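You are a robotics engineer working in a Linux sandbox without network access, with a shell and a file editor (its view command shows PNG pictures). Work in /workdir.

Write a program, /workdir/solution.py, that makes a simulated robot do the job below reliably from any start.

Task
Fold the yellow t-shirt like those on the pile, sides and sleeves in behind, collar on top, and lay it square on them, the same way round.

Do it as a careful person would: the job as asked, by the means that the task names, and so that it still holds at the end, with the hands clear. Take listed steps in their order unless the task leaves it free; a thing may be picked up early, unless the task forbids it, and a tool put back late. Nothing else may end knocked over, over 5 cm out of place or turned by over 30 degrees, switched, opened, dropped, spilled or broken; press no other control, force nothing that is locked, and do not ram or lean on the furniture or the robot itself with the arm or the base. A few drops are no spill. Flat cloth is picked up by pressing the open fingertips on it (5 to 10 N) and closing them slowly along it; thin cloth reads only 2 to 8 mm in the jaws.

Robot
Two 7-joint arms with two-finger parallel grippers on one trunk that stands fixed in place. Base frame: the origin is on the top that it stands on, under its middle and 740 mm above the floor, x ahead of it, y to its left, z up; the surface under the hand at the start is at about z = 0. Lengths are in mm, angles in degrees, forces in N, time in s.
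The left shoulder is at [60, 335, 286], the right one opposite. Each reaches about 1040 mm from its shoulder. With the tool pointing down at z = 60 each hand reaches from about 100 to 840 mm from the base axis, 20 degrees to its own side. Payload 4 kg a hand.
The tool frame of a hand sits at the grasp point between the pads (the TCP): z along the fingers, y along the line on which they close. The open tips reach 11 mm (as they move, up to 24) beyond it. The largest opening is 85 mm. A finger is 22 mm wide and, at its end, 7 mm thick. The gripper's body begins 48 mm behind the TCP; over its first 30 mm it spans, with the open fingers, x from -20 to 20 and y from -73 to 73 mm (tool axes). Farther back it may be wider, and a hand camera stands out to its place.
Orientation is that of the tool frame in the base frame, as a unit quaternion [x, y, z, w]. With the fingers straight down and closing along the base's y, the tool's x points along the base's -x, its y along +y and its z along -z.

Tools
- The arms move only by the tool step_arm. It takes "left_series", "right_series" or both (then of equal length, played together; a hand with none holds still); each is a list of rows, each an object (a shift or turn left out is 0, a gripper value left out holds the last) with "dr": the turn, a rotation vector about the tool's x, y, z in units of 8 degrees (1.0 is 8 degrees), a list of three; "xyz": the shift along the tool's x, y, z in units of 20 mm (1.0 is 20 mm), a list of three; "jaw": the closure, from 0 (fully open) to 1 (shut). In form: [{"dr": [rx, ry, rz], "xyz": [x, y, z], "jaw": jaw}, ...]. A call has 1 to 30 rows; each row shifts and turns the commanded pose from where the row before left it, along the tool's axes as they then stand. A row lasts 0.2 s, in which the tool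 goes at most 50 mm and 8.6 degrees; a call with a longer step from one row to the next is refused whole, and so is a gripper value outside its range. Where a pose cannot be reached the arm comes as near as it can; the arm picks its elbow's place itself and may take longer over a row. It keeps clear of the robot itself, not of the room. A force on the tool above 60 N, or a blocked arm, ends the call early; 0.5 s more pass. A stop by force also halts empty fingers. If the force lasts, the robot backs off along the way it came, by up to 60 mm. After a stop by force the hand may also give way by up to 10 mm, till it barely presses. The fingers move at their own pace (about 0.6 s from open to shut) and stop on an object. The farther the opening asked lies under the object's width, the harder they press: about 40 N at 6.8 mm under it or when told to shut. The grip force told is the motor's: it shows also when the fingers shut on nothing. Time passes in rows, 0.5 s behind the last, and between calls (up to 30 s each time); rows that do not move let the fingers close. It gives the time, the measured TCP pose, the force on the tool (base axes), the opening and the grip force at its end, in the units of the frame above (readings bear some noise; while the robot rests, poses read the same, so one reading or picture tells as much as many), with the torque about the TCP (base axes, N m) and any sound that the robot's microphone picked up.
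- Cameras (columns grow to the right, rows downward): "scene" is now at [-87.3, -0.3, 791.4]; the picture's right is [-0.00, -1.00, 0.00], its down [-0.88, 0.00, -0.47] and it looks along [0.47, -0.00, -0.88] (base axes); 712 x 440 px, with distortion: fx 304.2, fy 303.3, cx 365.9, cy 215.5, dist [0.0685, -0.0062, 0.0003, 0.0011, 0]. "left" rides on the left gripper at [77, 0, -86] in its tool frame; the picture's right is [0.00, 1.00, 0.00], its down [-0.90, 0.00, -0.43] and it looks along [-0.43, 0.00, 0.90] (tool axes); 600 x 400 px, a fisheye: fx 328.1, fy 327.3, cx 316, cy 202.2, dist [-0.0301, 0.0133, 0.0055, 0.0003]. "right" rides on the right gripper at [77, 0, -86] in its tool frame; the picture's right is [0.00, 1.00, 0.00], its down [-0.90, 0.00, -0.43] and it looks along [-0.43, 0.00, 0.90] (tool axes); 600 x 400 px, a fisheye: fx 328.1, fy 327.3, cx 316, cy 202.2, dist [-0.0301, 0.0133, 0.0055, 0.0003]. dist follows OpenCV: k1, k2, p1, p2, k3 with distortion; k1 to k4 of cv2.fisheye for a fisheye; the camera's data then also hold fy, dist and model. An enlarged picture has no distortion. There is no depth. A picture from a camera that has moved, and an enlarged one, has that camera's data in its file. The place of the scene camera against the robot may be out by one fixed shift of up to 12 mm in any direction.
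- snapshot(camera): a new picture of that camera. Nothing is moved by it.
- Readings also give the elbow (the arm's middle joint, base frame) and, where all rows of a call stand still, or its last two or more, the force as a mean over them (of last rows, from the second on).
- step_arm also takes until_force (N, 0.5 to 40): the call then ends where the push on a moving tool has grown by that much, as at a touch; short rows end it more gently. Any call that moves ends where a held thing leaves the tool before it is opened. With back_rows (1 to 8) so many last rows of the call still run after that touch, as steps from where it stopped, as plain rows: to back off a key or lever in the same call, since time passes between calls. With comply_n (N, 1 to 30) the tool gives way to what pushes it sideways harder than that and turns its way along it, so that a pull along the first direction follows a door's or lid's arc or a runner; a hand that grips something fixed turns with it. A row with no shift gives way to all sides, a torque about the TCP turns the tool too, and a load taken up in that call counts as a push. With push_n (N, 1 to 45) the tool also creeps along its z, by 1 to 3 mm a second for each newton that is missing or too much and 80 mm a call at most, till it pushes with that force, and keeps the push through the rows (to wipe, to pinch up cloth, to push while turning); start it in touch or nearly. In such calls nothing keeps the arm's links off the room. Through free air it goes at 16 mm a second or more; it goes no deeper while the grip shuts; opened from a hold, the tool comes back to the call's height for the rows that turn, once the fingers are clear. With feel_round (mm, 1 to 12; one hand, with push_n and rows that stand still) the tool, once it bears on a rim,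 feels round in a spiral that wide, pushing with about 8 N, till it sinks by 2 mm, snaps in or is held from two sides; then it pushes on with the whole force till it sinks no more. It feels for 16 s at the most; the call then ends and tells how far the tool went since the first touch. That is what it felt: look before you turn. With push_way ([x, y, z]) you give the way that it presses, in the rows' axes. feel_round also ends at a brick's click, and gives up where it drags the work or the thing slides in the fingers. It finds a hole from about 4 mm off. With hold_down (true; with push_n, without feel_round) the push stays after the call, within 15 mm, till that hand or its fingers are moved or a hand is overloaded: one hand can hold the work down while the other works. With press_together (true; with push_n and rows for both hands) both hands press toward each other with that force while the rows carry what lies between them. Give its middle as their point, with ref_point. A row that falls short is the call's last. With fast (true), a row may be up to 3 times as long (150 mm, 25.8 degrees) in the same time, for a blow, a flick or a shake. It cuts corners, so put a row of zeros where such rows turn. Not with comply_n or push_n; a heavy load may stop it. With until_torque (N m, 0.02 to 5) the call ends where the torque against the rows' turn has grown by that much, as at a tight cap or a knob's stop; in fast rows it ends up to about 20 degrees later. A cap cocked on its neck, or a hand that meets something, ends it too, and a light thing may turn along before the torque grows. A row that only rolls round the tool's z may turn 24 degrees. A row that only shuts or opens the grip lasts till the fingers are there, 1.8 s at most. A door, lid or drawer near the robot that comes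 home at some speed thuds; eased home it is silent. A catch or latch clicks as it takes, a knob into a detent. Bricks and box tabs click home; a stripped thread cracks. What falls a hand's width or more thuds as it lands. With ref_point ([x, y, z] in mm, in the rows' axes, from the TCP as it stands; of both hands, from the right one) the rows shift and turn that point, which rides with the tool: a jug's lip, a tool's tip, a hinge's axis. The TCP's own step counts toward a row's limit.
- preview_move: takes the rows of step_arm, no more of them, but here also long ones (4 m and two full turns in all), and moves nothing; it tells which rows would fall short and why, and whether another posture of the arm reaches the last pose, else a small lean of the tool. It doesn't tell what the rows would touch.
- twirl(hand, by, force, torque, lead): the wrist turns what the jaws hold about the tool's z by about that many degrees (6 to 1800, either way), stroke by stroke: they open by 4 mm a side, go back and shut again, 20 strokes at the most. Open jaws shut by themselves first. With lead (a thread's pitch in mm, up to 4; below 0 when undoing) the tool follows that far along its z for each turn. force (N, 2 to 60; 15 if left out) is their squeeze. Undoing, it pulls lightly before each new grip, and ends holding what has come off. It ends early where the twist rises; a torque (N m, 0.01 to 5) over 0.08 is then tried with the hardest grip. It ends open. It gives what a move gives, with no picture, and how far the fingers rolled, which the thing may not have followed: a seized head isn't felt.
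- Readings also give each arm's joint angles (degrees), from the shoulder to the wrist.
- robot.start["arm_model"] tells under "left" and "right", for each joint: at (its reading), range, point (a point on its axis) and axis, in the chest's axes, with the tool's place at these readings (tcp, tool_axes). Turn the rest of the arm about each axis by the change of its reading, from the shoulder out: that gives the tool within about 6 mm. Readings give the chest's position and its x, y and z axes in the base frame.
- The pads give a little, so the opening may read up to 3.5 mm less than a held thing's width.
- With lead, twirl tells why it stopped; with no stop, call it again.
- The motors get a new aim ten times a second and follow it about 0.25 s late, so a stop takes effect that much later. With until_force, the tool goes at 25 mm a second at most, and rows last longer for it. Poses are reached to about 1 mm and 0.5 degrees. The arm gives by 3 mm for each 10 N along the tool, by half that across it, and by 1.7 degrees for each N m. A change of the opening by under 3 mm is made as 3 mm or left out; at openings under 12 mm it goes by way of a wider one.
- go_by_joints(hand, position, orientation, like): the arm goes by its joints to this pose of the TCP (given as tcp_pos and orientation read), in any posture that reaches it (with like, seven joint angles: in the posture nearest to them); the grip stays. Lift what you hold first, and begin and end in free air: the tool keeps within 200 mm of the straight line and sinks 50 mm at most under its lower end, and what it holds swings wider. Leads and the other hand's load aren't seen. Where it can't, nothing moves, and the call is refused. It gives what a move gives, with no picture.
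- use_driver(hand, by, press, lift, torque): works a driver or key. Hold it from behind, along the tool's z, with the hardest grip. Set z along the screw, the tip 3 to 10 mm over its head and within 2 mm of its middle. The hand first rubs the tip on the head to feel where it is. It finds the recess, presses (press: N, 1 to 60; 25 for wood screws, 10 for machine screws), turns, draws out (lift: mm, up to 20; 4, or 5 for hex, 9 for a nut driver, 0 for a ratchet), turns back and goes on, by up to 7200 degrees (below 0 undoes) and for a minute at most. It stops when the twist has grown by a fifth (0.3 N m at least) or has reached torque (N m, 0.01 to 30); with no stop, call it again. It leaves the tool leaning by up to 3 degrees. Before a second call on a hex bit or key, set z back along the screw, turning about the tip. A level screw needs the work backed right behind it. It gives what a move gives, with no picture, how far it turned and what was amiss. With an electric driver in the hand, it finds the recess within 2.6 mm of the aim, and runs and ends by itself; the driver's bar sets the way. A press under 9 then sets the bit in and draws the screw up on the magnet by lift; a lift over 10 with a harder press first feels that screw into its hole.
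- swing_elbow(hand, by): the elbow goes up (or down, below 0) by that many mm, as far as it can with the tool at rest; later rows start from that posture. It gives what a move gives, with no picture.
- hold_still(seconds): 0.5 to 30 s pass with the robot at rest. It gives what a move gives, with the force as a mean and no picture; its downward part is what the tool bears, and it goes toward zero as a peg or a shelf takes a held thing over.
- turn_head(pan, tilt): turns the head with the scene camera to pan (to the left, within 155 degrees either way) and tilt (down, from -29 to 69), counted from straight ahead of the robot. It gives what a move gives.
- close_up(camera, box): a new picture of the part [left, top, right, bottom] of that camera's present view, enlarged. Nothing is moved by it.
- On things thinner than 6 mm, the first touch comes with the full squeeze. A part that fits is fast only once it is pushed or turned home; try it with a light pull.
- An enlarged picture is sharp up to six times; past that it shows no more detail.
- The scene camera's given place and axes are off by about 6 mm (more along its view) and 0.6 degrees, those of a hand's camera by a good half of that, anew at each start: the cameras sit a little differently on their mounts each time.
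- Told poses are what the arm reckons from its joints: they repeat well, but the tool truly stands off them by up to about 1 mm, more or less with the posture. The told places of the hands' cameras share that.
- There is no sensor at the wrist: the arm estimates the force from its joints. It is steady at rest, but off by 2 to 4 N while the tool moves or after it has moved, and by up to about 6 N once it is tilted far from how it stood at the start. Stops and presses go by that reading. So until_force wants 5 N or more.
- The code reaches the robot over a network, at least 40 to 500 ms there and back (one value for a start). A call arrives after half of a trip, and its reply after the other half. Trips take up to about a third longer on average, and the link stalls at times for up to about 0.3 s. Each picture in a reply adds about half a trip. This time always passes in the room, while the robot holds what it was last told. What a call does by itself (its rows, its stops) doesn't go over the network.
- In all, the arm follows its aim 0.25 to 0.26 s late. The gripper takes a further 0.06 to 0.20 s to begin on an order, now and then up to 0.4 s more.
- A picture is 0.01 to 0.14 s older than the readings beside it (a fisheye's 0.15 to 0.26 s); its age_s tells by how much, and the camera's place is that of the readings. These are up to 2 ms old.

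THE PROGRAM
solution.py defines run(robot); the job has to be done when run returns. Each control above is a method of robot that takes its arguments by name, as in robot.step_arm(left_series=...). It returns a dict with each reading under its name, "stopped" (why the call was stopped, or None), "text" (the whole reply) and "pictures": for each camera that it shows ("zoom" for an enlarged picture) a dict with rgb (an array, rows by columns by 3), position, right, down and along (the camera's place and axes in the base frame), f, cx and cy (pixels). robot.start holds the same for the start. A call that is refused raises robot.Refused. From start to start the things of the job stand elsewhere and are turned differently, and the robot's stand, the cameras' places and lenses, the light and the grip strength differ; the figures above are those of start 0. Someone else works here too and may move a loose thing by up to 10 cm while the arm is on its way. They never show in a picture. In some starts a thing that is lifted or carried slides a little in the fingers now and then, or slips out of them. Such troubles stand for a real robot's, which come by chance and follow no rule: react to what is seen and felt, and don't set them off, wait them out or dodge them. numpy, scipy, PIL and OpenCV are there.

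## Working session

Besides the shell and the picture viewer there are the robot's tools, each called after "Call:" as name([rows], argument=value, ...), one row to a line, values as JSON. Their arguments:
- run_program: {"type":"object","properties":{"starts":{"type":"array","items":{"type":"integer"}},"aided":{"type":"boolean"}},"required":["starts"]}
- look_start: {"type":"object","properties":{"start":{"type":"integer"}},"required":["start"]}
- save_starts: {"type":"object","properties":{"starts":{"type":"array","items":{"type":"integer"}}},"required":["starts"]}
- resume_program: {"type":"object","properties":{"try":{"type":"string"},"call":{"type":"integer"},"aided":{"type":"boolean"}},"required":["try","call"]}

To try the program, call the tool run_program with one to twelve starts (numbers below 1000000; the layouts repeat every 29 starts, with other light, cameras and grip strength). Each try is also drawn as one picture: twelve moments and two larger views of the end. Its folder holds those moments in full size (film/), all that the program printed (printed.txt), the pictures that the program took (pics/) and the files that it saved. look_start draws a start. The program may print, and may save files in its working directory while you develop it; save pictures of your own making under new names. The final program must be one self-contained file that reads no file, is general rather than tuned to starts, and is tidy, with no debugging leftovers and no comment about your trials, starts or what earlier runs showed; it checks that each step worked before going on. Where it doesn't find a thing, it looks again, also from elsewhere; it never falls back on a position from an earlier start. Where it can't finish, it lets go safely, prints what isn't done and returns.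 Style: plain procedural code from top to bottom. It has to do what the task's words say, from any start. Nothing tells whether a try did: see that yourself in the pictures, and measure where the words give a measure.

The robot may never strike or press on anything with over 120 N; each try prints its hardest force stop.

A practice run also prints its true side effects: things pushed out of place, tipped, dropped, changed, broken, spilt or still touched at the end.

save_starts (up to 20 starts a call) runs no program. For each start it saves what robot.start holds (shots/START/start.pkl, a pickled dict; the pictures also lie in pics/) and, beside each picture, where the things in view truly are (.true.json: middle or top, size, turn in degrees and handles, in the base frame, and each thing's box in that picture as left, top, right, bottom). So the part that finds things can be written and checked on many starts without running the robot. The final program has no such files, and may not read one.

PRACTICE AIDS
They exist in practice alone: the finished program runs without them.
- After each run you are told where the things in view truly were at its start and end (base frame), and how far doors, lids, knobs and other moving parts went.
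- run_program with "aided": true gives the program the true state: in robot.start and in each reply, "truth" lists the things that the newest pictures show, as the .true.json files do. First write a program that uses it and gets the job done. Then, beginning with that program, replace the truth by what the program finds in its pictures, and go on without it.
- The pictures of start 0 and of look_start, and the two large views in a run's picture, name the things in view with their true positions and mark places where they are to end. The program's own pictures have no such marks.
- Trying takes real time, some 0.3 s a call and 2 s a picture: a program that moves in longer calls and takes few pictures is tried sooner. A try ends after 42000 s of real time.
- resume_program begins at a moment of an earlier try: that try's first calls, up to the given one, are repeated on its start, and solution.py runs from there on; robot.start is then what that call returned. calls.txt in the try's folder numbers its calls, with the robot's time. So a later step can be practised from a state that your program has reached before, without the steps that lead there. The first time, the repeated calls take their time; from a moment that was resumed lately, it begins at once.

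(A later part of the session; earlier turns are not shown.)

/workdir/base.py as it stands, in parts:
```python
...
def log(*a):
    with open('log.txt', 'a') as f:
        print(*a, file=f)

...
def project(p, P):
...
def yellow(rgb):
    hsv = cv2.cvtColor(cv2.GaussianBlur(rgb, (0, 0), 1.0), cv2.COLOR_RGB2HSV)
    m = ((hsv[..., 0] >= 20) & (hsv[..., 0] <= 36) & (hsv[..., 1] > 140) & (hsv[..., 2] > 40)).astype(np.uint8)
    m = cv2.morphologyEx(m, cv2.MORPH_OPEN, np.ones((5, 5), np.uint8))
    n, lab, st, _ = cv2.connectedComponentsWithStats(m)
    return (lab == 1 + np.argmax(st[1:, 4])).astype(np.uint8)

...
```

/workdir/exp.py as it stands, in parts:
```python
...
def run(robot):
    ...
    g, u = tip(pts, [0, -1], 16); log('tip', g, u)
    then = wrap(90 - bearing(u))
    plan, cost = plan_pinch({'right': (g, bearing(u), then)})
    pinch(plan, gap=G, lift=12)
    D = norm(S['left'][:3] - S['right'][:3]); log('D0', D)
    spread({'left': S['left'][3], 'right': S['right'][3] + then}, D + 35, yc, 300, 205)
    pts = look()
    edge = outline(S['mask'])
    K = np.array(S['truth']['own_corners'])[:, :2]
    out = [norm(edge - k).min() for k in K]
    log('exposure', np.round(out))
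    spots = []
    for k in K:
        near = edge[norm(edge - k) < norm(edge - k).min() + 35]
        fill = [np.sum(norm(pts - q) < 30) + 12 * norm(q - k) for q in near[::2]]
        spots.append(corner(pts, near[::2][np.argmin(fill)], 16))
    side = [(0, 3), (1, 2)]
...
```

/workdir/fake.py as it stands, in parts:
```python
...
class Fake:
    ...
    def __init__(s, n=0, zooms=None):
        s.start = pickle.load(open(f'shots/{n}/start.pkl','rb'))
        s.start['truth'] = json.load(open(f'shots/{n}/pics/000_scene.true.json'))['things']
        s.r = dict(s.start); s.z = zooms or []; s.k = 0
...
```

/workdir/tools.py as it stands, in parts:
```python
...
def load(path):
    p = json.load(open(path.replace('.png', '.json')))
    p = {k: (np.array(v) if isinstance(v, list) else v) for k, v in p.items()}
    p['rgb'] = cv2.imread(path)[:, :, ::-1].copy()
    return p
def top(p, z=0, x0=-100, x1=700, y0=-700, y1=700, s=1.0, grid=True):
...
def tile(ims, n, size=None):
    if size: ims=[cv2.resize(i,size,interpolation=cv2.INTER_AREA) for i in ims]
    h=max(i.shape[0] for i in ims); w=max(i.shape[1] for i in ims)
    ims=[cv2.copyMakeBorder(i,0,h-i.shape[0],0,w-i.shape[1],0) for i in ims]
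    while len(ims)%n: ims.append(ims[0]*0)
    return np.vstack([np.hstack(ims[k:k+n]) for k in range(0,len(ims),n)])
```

View /workdir/v/c.jpg

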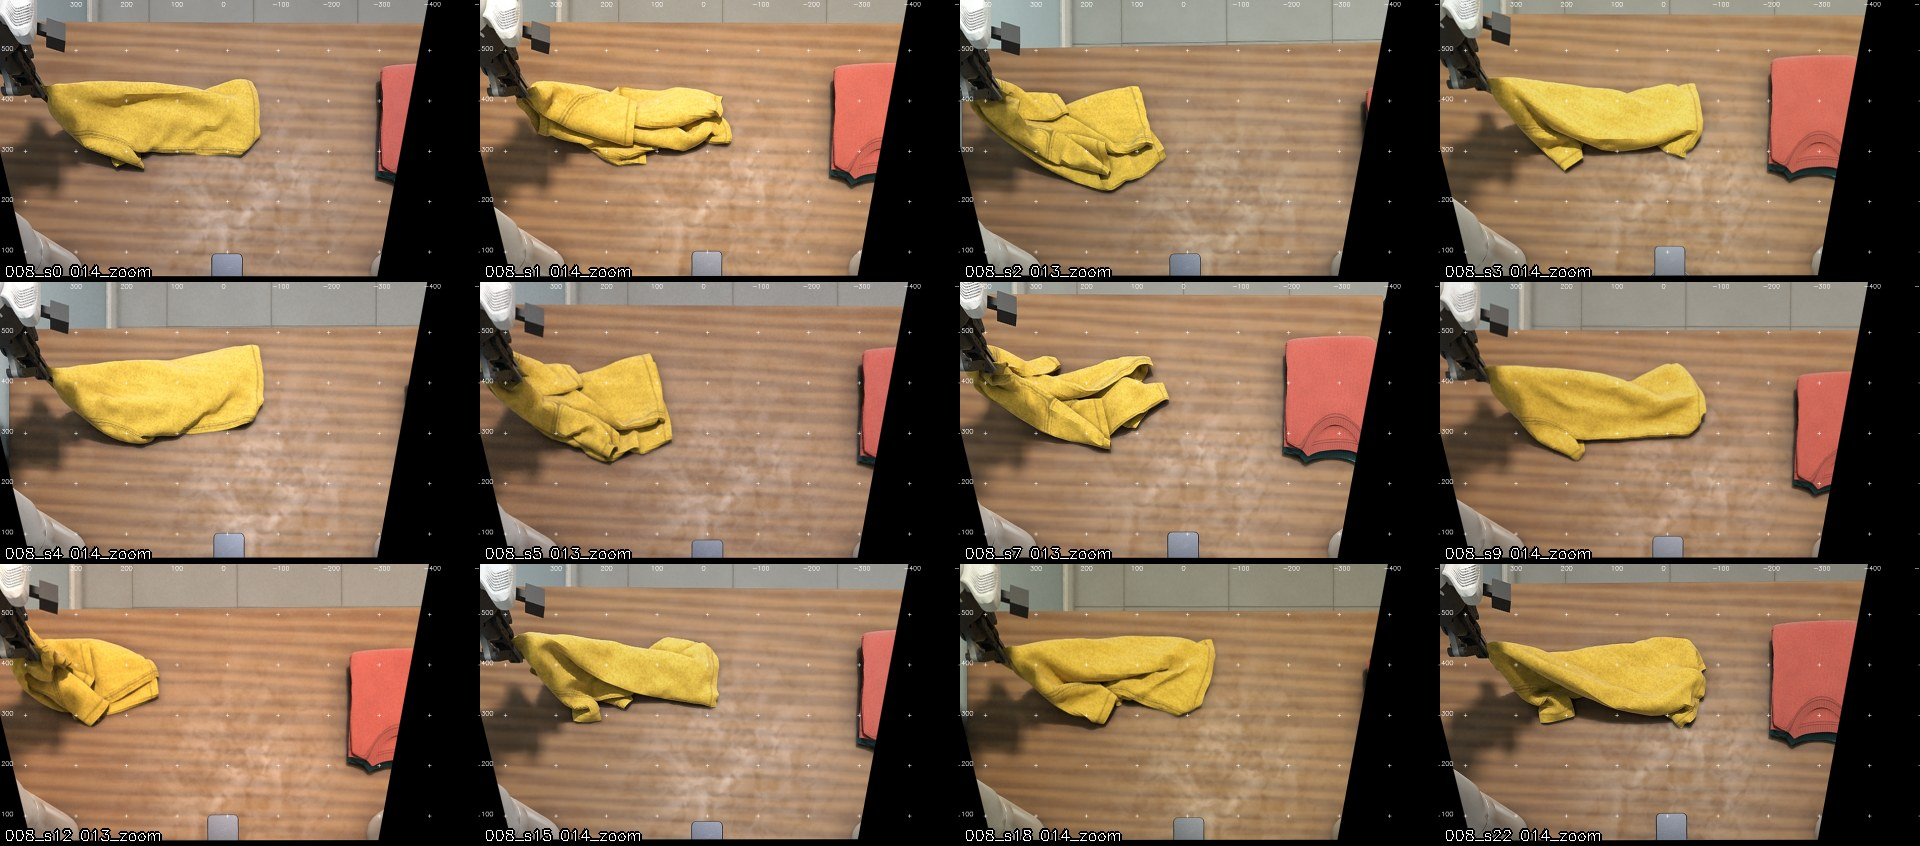

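View /workdir/v/b.jpg

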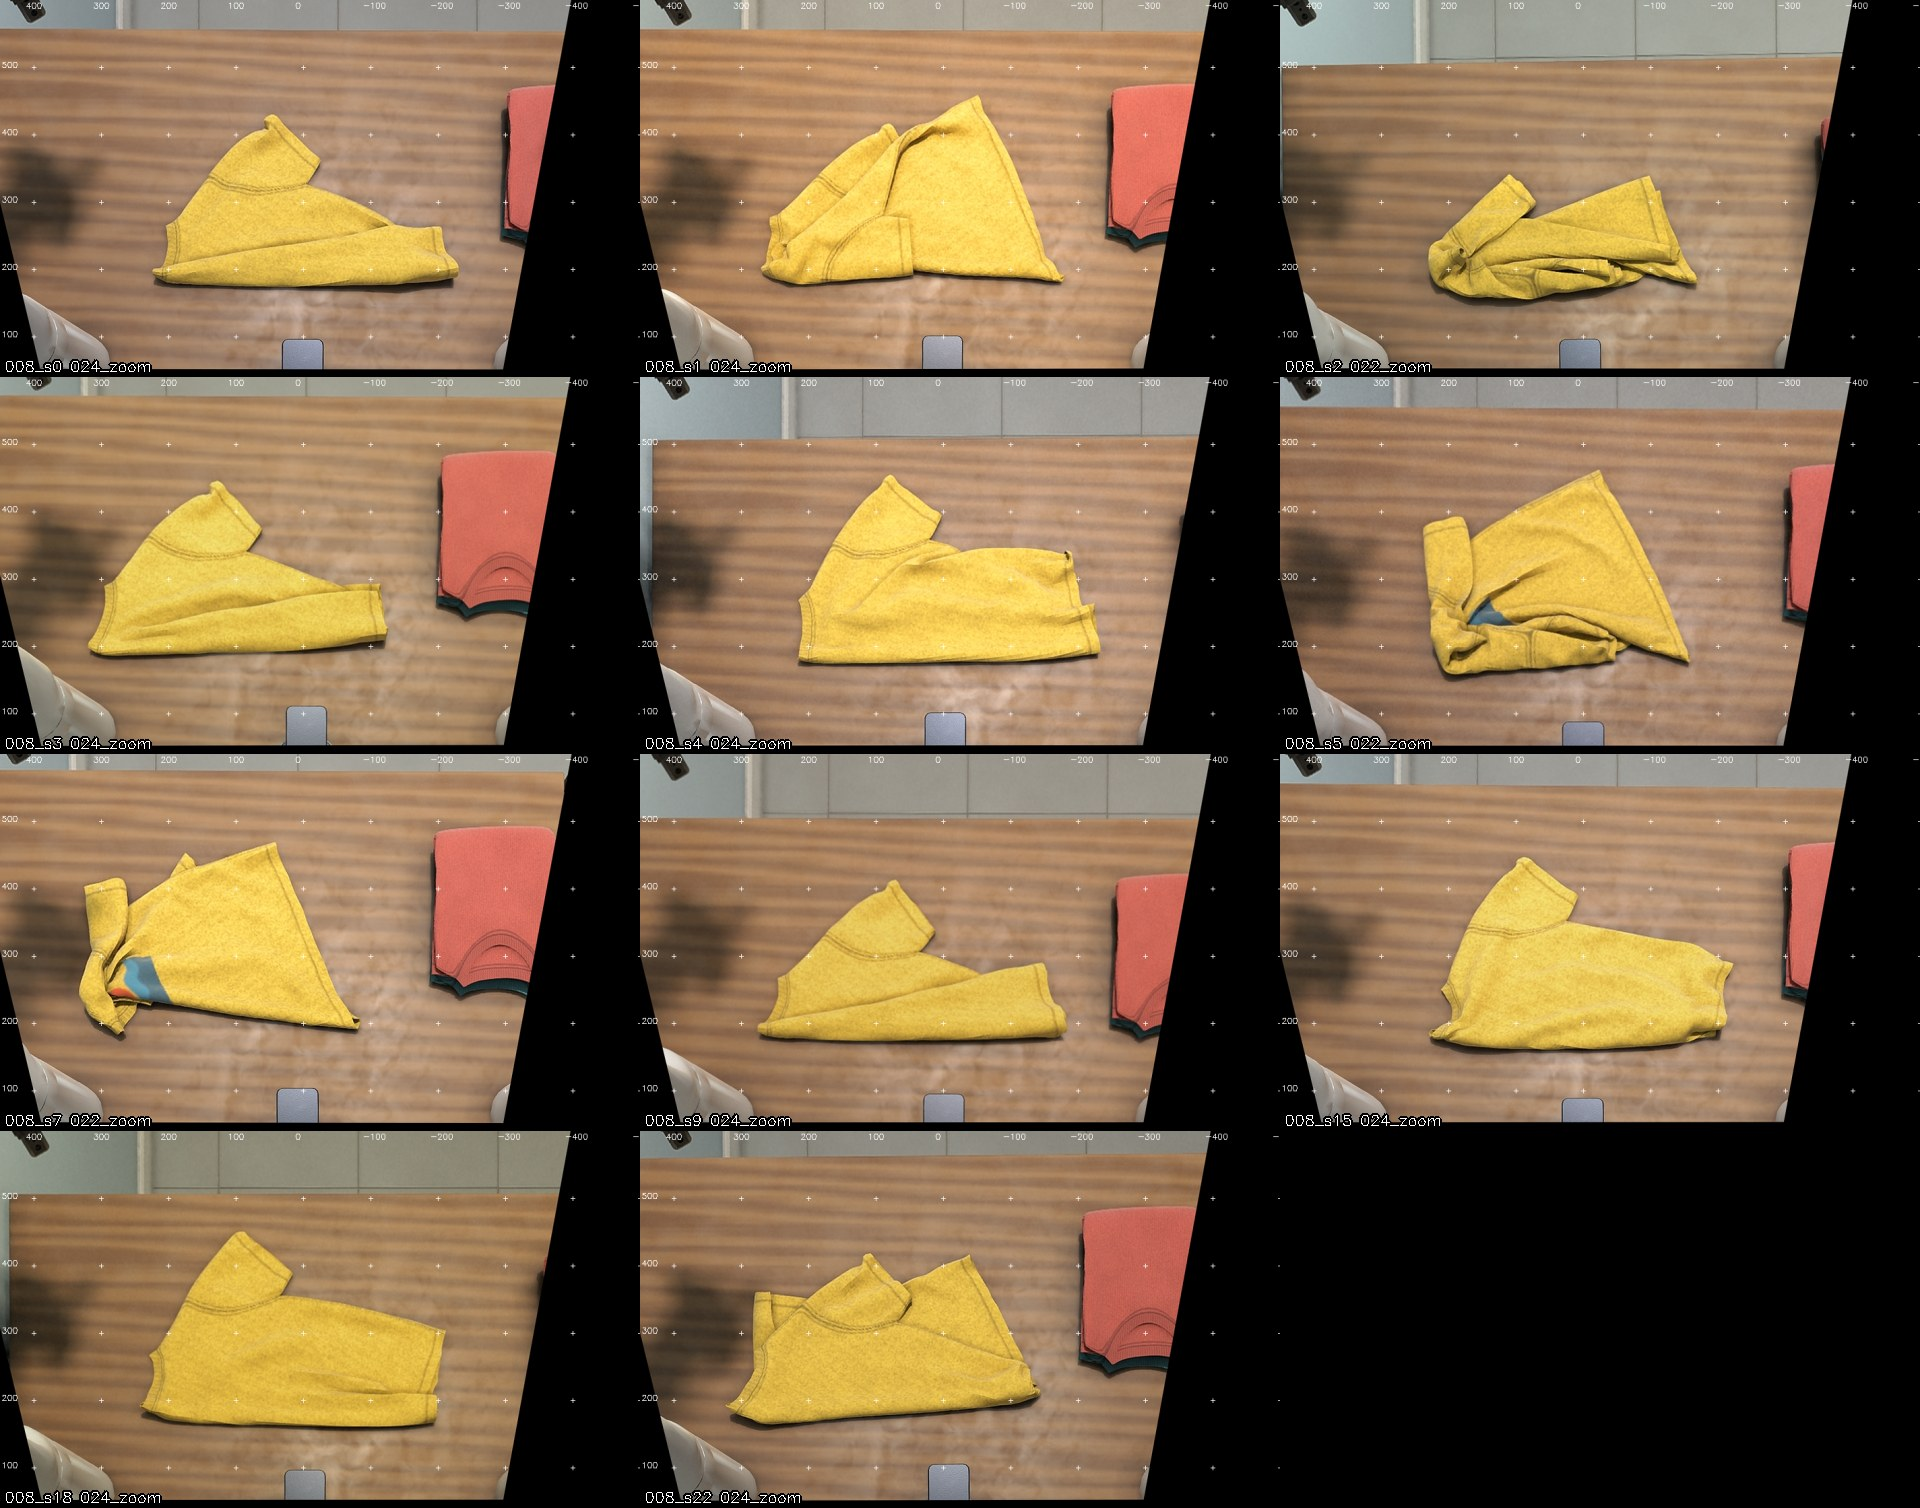

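View /workdir/v/a.jpg

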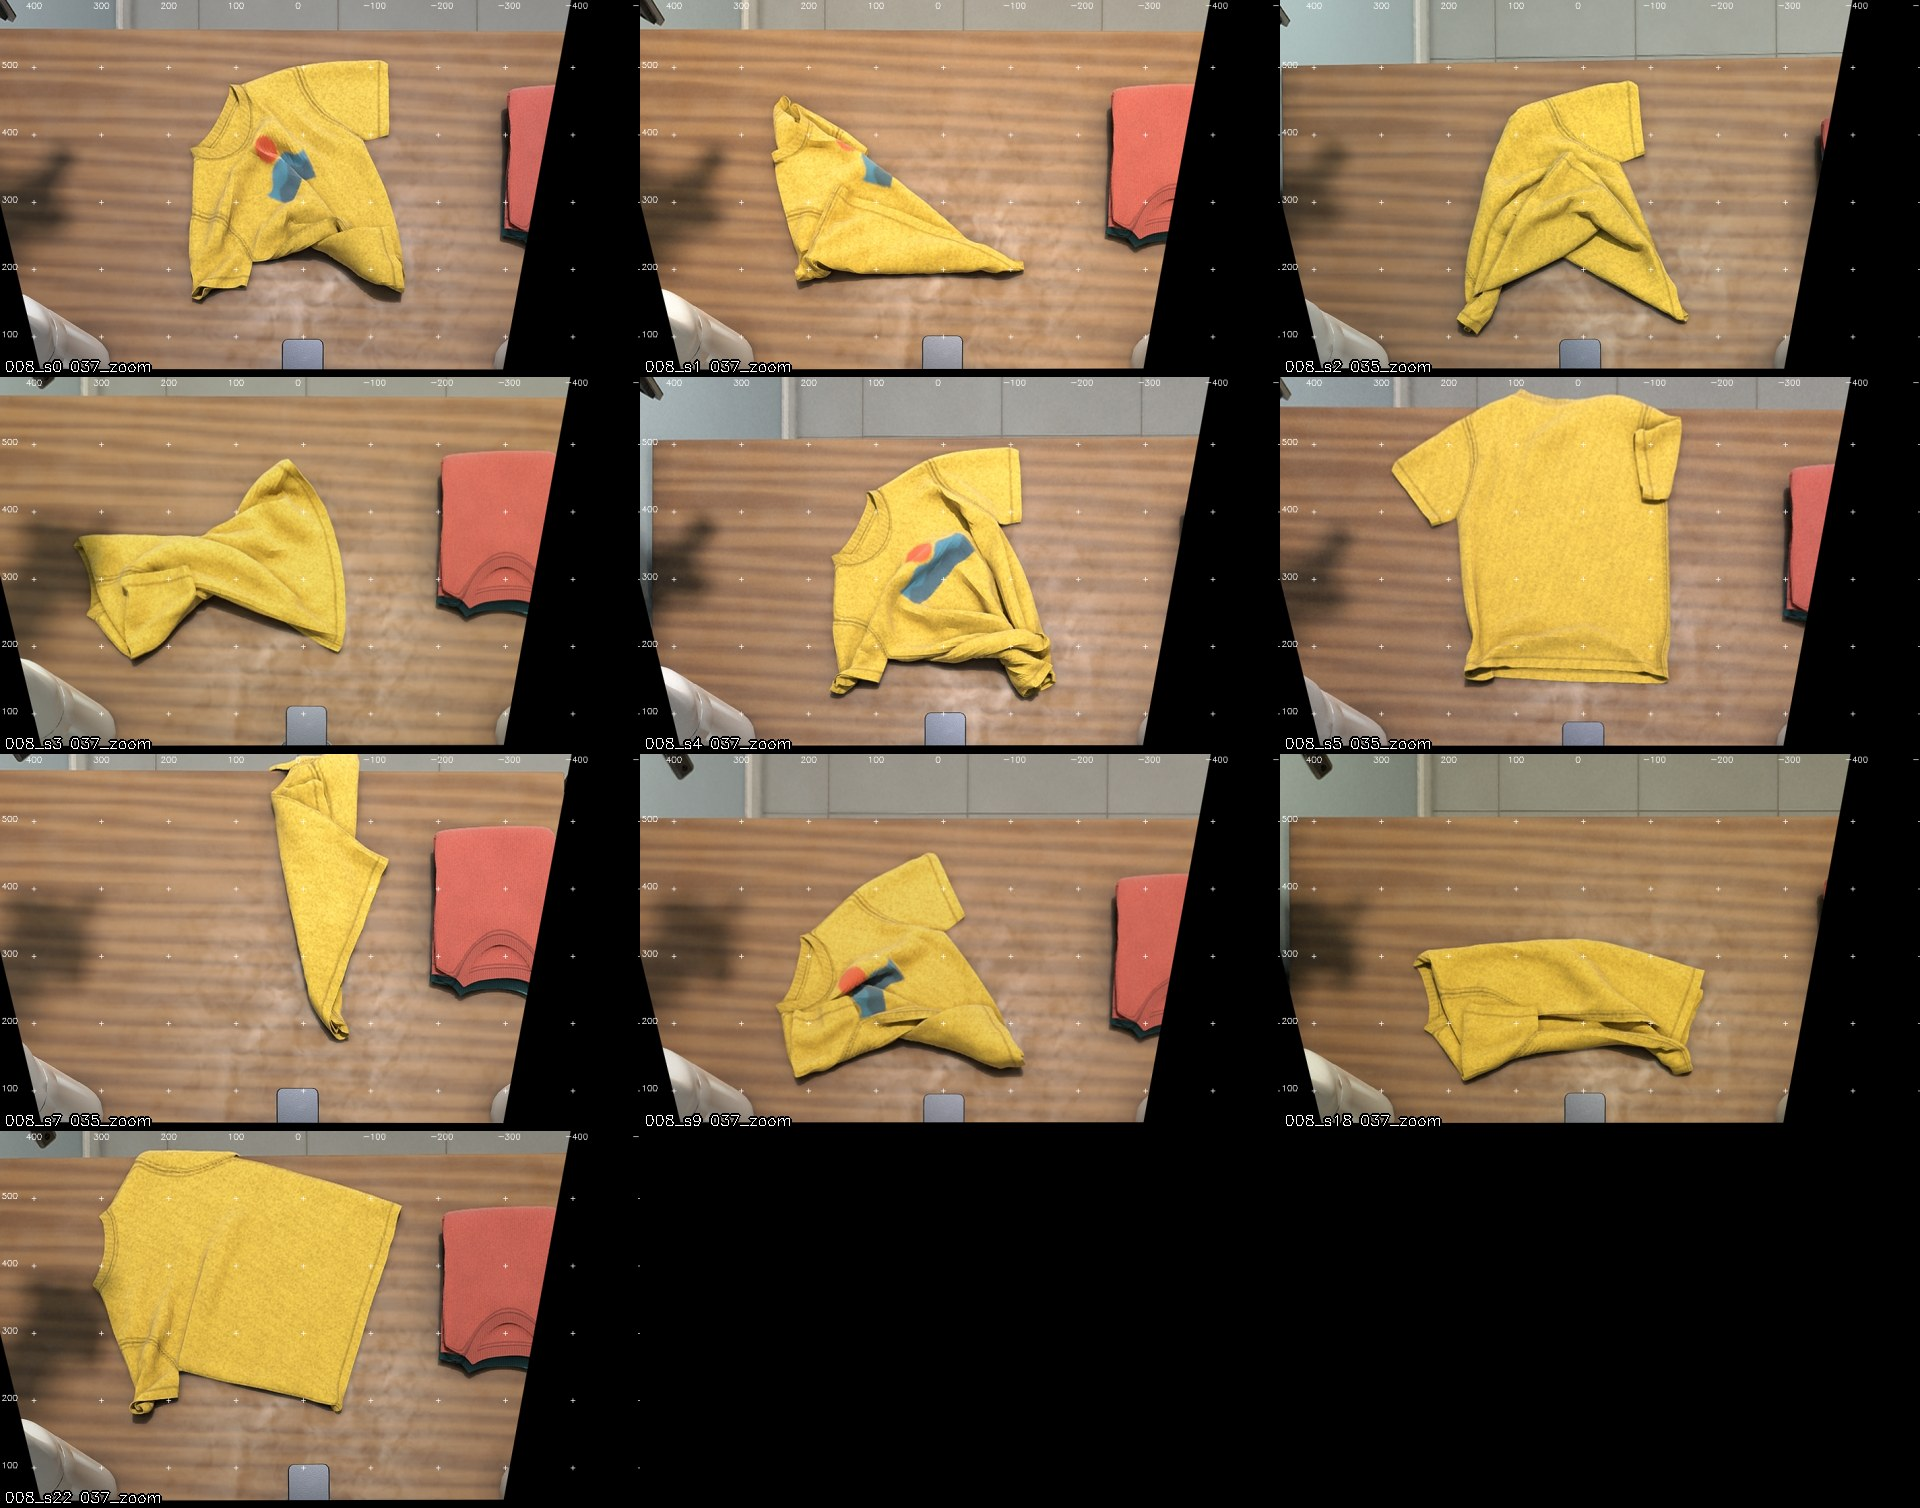

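```bash
cd /workdir; for n in 0 1 2 3 4 5 7 9 12 15 18 22; do echo "== $n $(grep -E '^\[' runs/008_start$n/log.txt | tail -1) $(grep -E 'D0|exposure' runs/008_start$n/log.txt | tr '\n' ' ') $(grep chosen runs/008_start$n/log.txt | cut -c1-11)"; grep -E "TIGHT|off|MISSED|no room" runs/008_start$n/log.txt | cut -c1-170; done; grep -v "T {" runs/008_start5/log.txt | cut -c1-175 | tail -17
cat > t1.py <<'E'
from tools import *
ims=[]
for n in (0,4,5):
    t=[x for x in json.load(open(f'shots/{n}/pics/000_scene.true.json'))['things'] if 'yellow' in x['name']][0]
    cx,cy=t['centre'][:2]
    im=top(load(f'runs/008_start{n}/pics/007_zoom.png'),z=5,x0=cx-130,x1=cx+170,y0=cy-160,y1=cy+160,s=2,grid=False)
    for k,c in enumerate(t['own_corners']+[t['neck']]):
        q=(int((cy+160-c[1])*2),int((cx+170-c[0])*2)); cv2.circle(im,q,5,(255,0,0),2); cv2.putText(im,str(k),q,0,.7,(255,0,0),2)
    ims.append(im)
cv2.imwrite('v/a.jpg',tile(ims,3),[1,90])
E
python t1.py
```

```text
== 0 [clear] t=72.6 real=2410 stop= D0 376.8917003903985 exposure [ 8.  1. 42.  2.]  chosen 3 0 
== 1 [clear] t=78.1 real=2489 stop= D0 363.18019526869375 exposure [7. 0. 3. 1.]  chosen 3 0 
== 2 [clear] t=76.8 real=2543 stop= D0 279.3433219466223 exposure [3. 9. 1. 5.]  chosen 2 1 
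== 3 [clear] t=78.4 real=2385 stop= D0 381.4755765236446 exposure [35.  5. 13.  2.]  chosen 2 1 
== 4 [clear] t=76.6 real=2278 stop= D0 385.8266440031284 exposure [ 4.  5. 48.  1.]  chosen 3 0 
== 5 [clear] t=76.0 real=2318 stop= D0 254.63861322417262 exposure [3. 2. 3. 8.]  chosen 1 0 
== 7 [clear] t=78.4 real=2394 stop= D0 278.2078219264983 exposure [10.  4.  1.  8.]  chosen 3 0 
MISSED
== 9 [clear] t=73.9 real=2324 stop= D0 388.42310628125153 exposure [10. 13. 21.  4.]  chosen 2 1 
== 12 [pressed] t=35.0 real=1386 stop=stopped in row 17 (right hand): the arm was blocked (hand on  
  TIGHT -6
  off right [48.2 11.1] stopped in row 17 (right hand): the arm was blocked (hand on the other arm); the commanded pose is now the measured one [358. 155.  20.  75.   0. 
== 15 [clear] t=54.3 real=2014 stop= D0 338.28066766224566 exposure [ 6.  7. 17.  2.]  chosen 1 0 
no room
== 18 [clear] t=71.7 real=2242 stop= D0 374.9393928657954 exposure [ 2. 21. 15.  3.]  chosen 2 1 
== 22 [clear] t=85.6 real=2619 stop= D0 389.49639733137246 exposure [ 6.  7. 14.  3.]  chosen 2 1 
        -0.        ,   0.        ]), 'right': array([ 190.63751267, -144.048292  ,   25.        ,   48.32959981,
         -6.64844542,   -7.4698175 ])} {'left': np.float64(108.72544208642785), 'right': np.float64(41.67040019094793)}
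[pressed] t=58.2 real=1902 stop=
     left [442, -19, 22, -29, 0, 0] err [-0.8, 0.2, 1.6] F [0.1, 1.3, 1.4] gap 44.1 0.4 elb [303, 137, 570] J [40, 48, -5, 91, 5, 41, -18]
     right [189, -146, 24, 48, -7, -7] err [0.8, -0.7, 1.1] F [-0.4, -0.1, -1.0] gap 44.4 0.0 elb [224, -168, 638] J [46, 33, -10, 138, 12, 20, -17]
[pinched] t=61.6 real=2001 stop=
     left [442, -19, 37, -29, 0, 0] err [-0.9, 0.6, 0.1] F [0.0, -0.9, -2.1] gap 2.7 25.3 elb [299, 141, 577] J [39, 46, -5, 91, 5, 43, -18]
     right [189, -146, 39, 48, -7, -7] err [-0.2, -0.9, 1.0] F [1.2, 0.1, -0.5] gap 2.7 24.9 elb [214, -183, 649] J [45, 30, -11, 137, 11, 23, -17]
[lifted] t=65.9 real=2118 stop=
     left [470, 155, 480, 80, 4, -2] err [-0.7, 0.4, 0.6] F [0.1, -1.4, 0.1] gap 2.7 25.6 elb [168, 264, 687] J [34, 17, 19, 55, -6, 105, -98]
     right [470, -135, 480, 90, 4, 2] err [0.2, -0.6, 0.1] F [-0.5, 1.1, -2.2] gap 2.4 24.2 elb [187, -284, 684] J [22, 19, -5, 52, 2, 105, 64]
[laid] t=71.5 real=2264 stop=
     left [190, 155, 38, 120, -4, 8] err [-1.5, -0.5, 1.4] F [0.7, -2.1, 0.2] gap 2.7 24.7 elb [116, 117, 645] J [77, 31, 29, 140, -32, 24, -140]
     right [190, -135, 38, 50, -4, -4] err [0.0, -0.7, 0.3] F [0.7, 1.9, -0.8] gap 2.4 24.4 elb [167, -158, 655] J [60, 29, 6, 140, -12, 17, 8]
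[clear] t=76.0 real=2318 stop=
     left [400, 290, 260, 60, 0, 0] err [-1.7, 0.5, 0.7] F [-1.0, 0.2, -1.0] gap 50.7 0.1 elb [115, 312, 703] J [24, 8, 20, 108, -3, 65, -63]
     right [400, -400, 260, 50, 0, 0] err [0.7, 0.6, 0.5] F [0.0, 0.1, -1.3] gap 50.1 0.1 elb [132, -303, 700] J [26, 10, 45, 107, -8, 66, 71]
```

View /workdir/v/a.jpg

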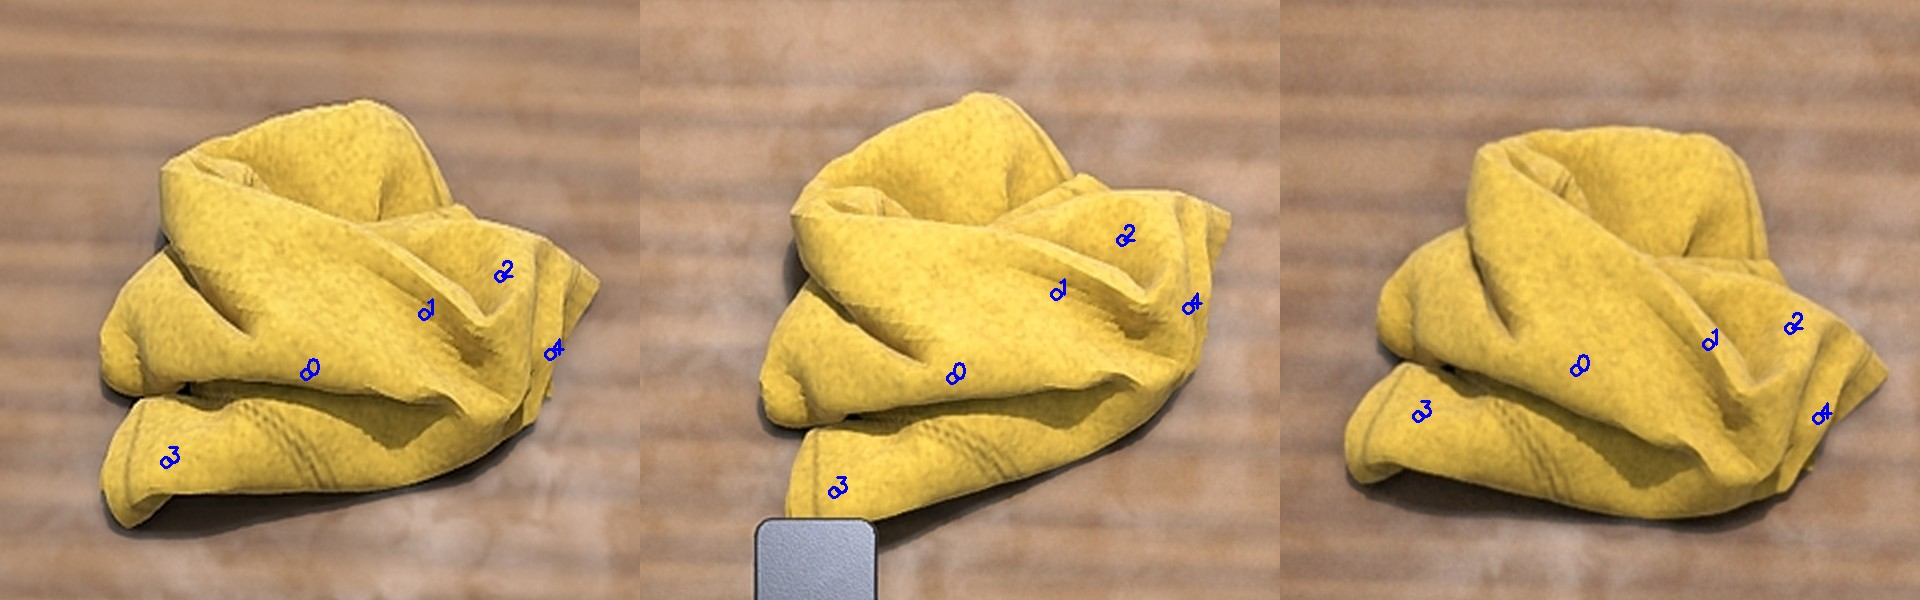

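```bash
cd /workdir; python mont.py 4 480 '008_start0:scene:2,3' '008_start5:scene:2,3' '008_start22:scene:2,3' '008_start4:scene:2,3' '008_start5:left:1' '008_start5:right:1' '008_start22:left:1' '008_start22:right:1'
```

```text
12
```

View /workdir/v/a.jpg

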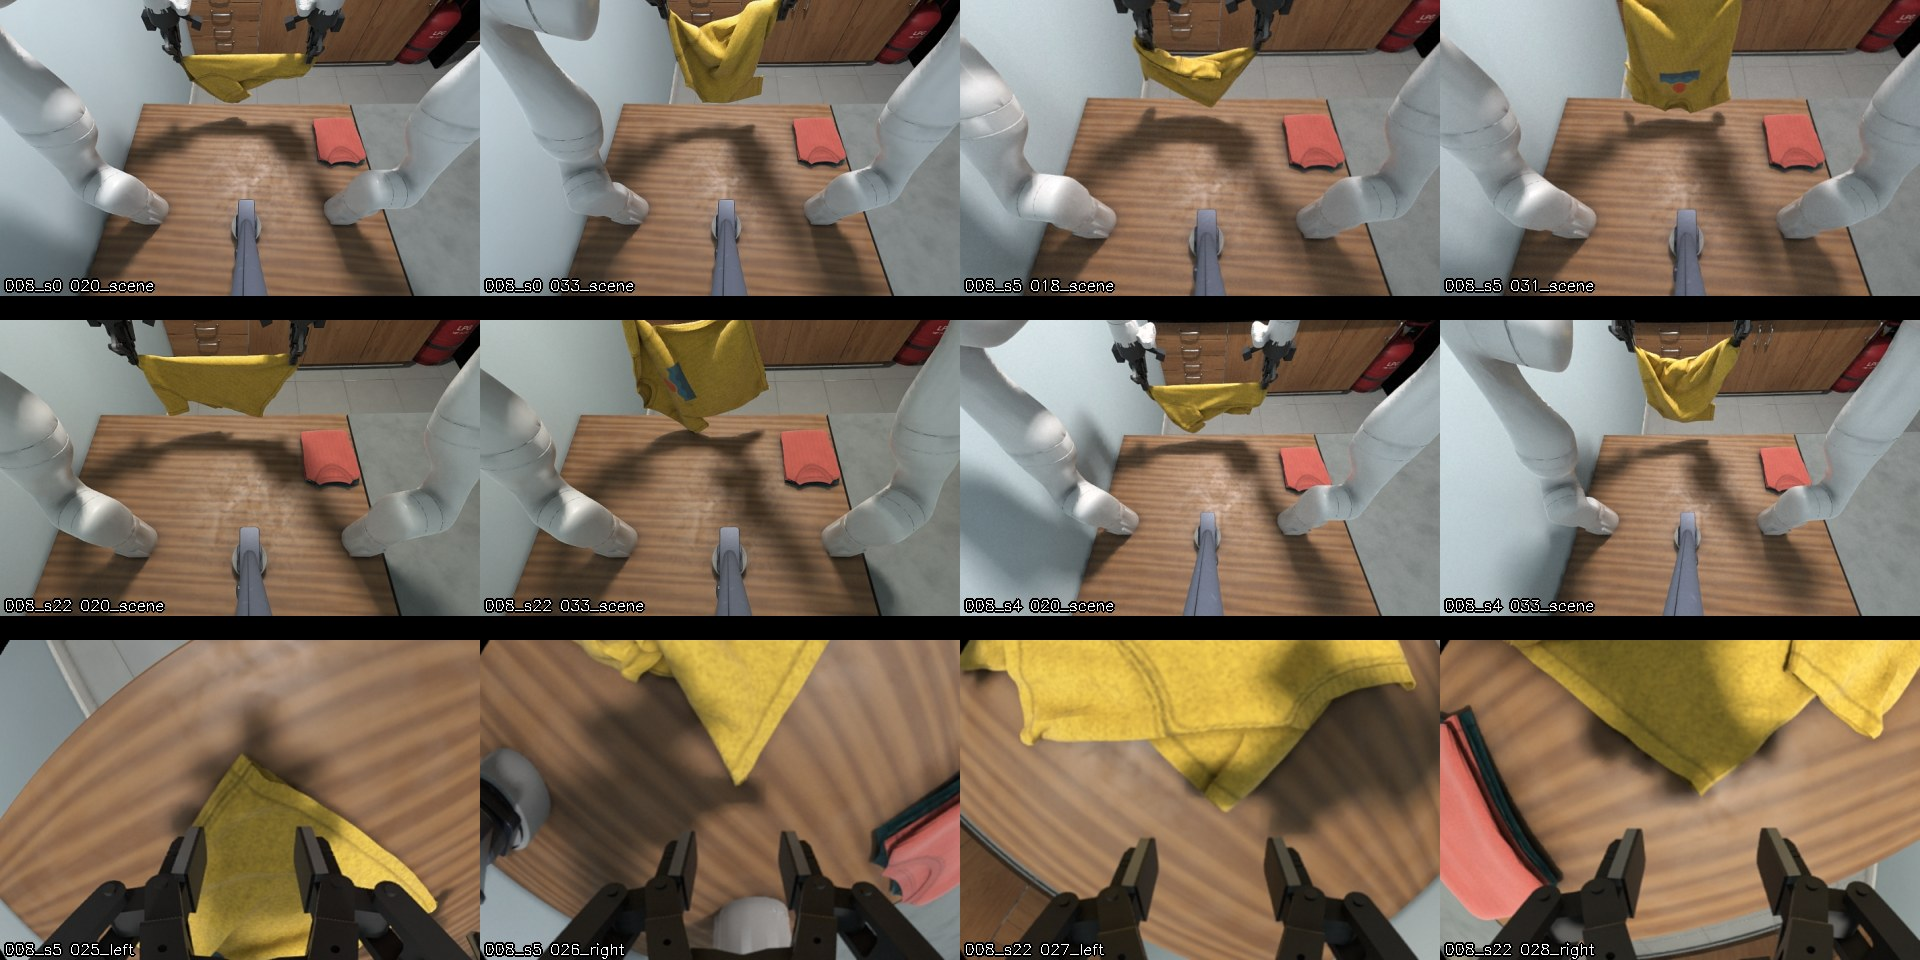

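```bash
cd /workdir; cat > t1.py <<'E'
from tools import *
import base, re
ims=[]
for n,k,j in ((0,2,0),(5,2,0),(22,2,0),(2,2,0),(1,2,0),(4,3,1),(0,3,1),(2,3,1)):
    p=load(sorted(glob.glob(f'runs/008_start{n}/pics/*_scene.png'))[k])
    L=open(f'runs/008_start{n}/log.txt').read().split('[lifted]')[1+j].split('\n')
    l,r=[np.array(eval(re.search(r'\[.*?\]',L[i]).group())) for i in (1,2)]
    Z,Y=np.meshgrid(np.arange(l[2]+60,l[2]-520,-1.),np.arange(400,-400,-1.),indexing='ij')
    uv=project(p,np.stack([Y*0+l[0],Y,Z],-1)).astype(np.float32)
    im=cv2.remap(p['rgb'],uv[...,0],uv[...,1],cv2.INTER_LINEAR)
    m=base.yellow(im)
    im=im[:,:,::-1].copy()
    cv2.drawContours(im,cv2.findContours(m,0,1)[0],-1,(0,0,255),1)
    for a in (l,r): cv2.circle(im,(int(400-a[1]),60),6,(255,0,0),2)
    ims.append(im)
cv2.imwrite('v/a.jpg',tile(ims,4,(480,348)),[1,90])
E
python t1.py
```

```text
(no output)
```

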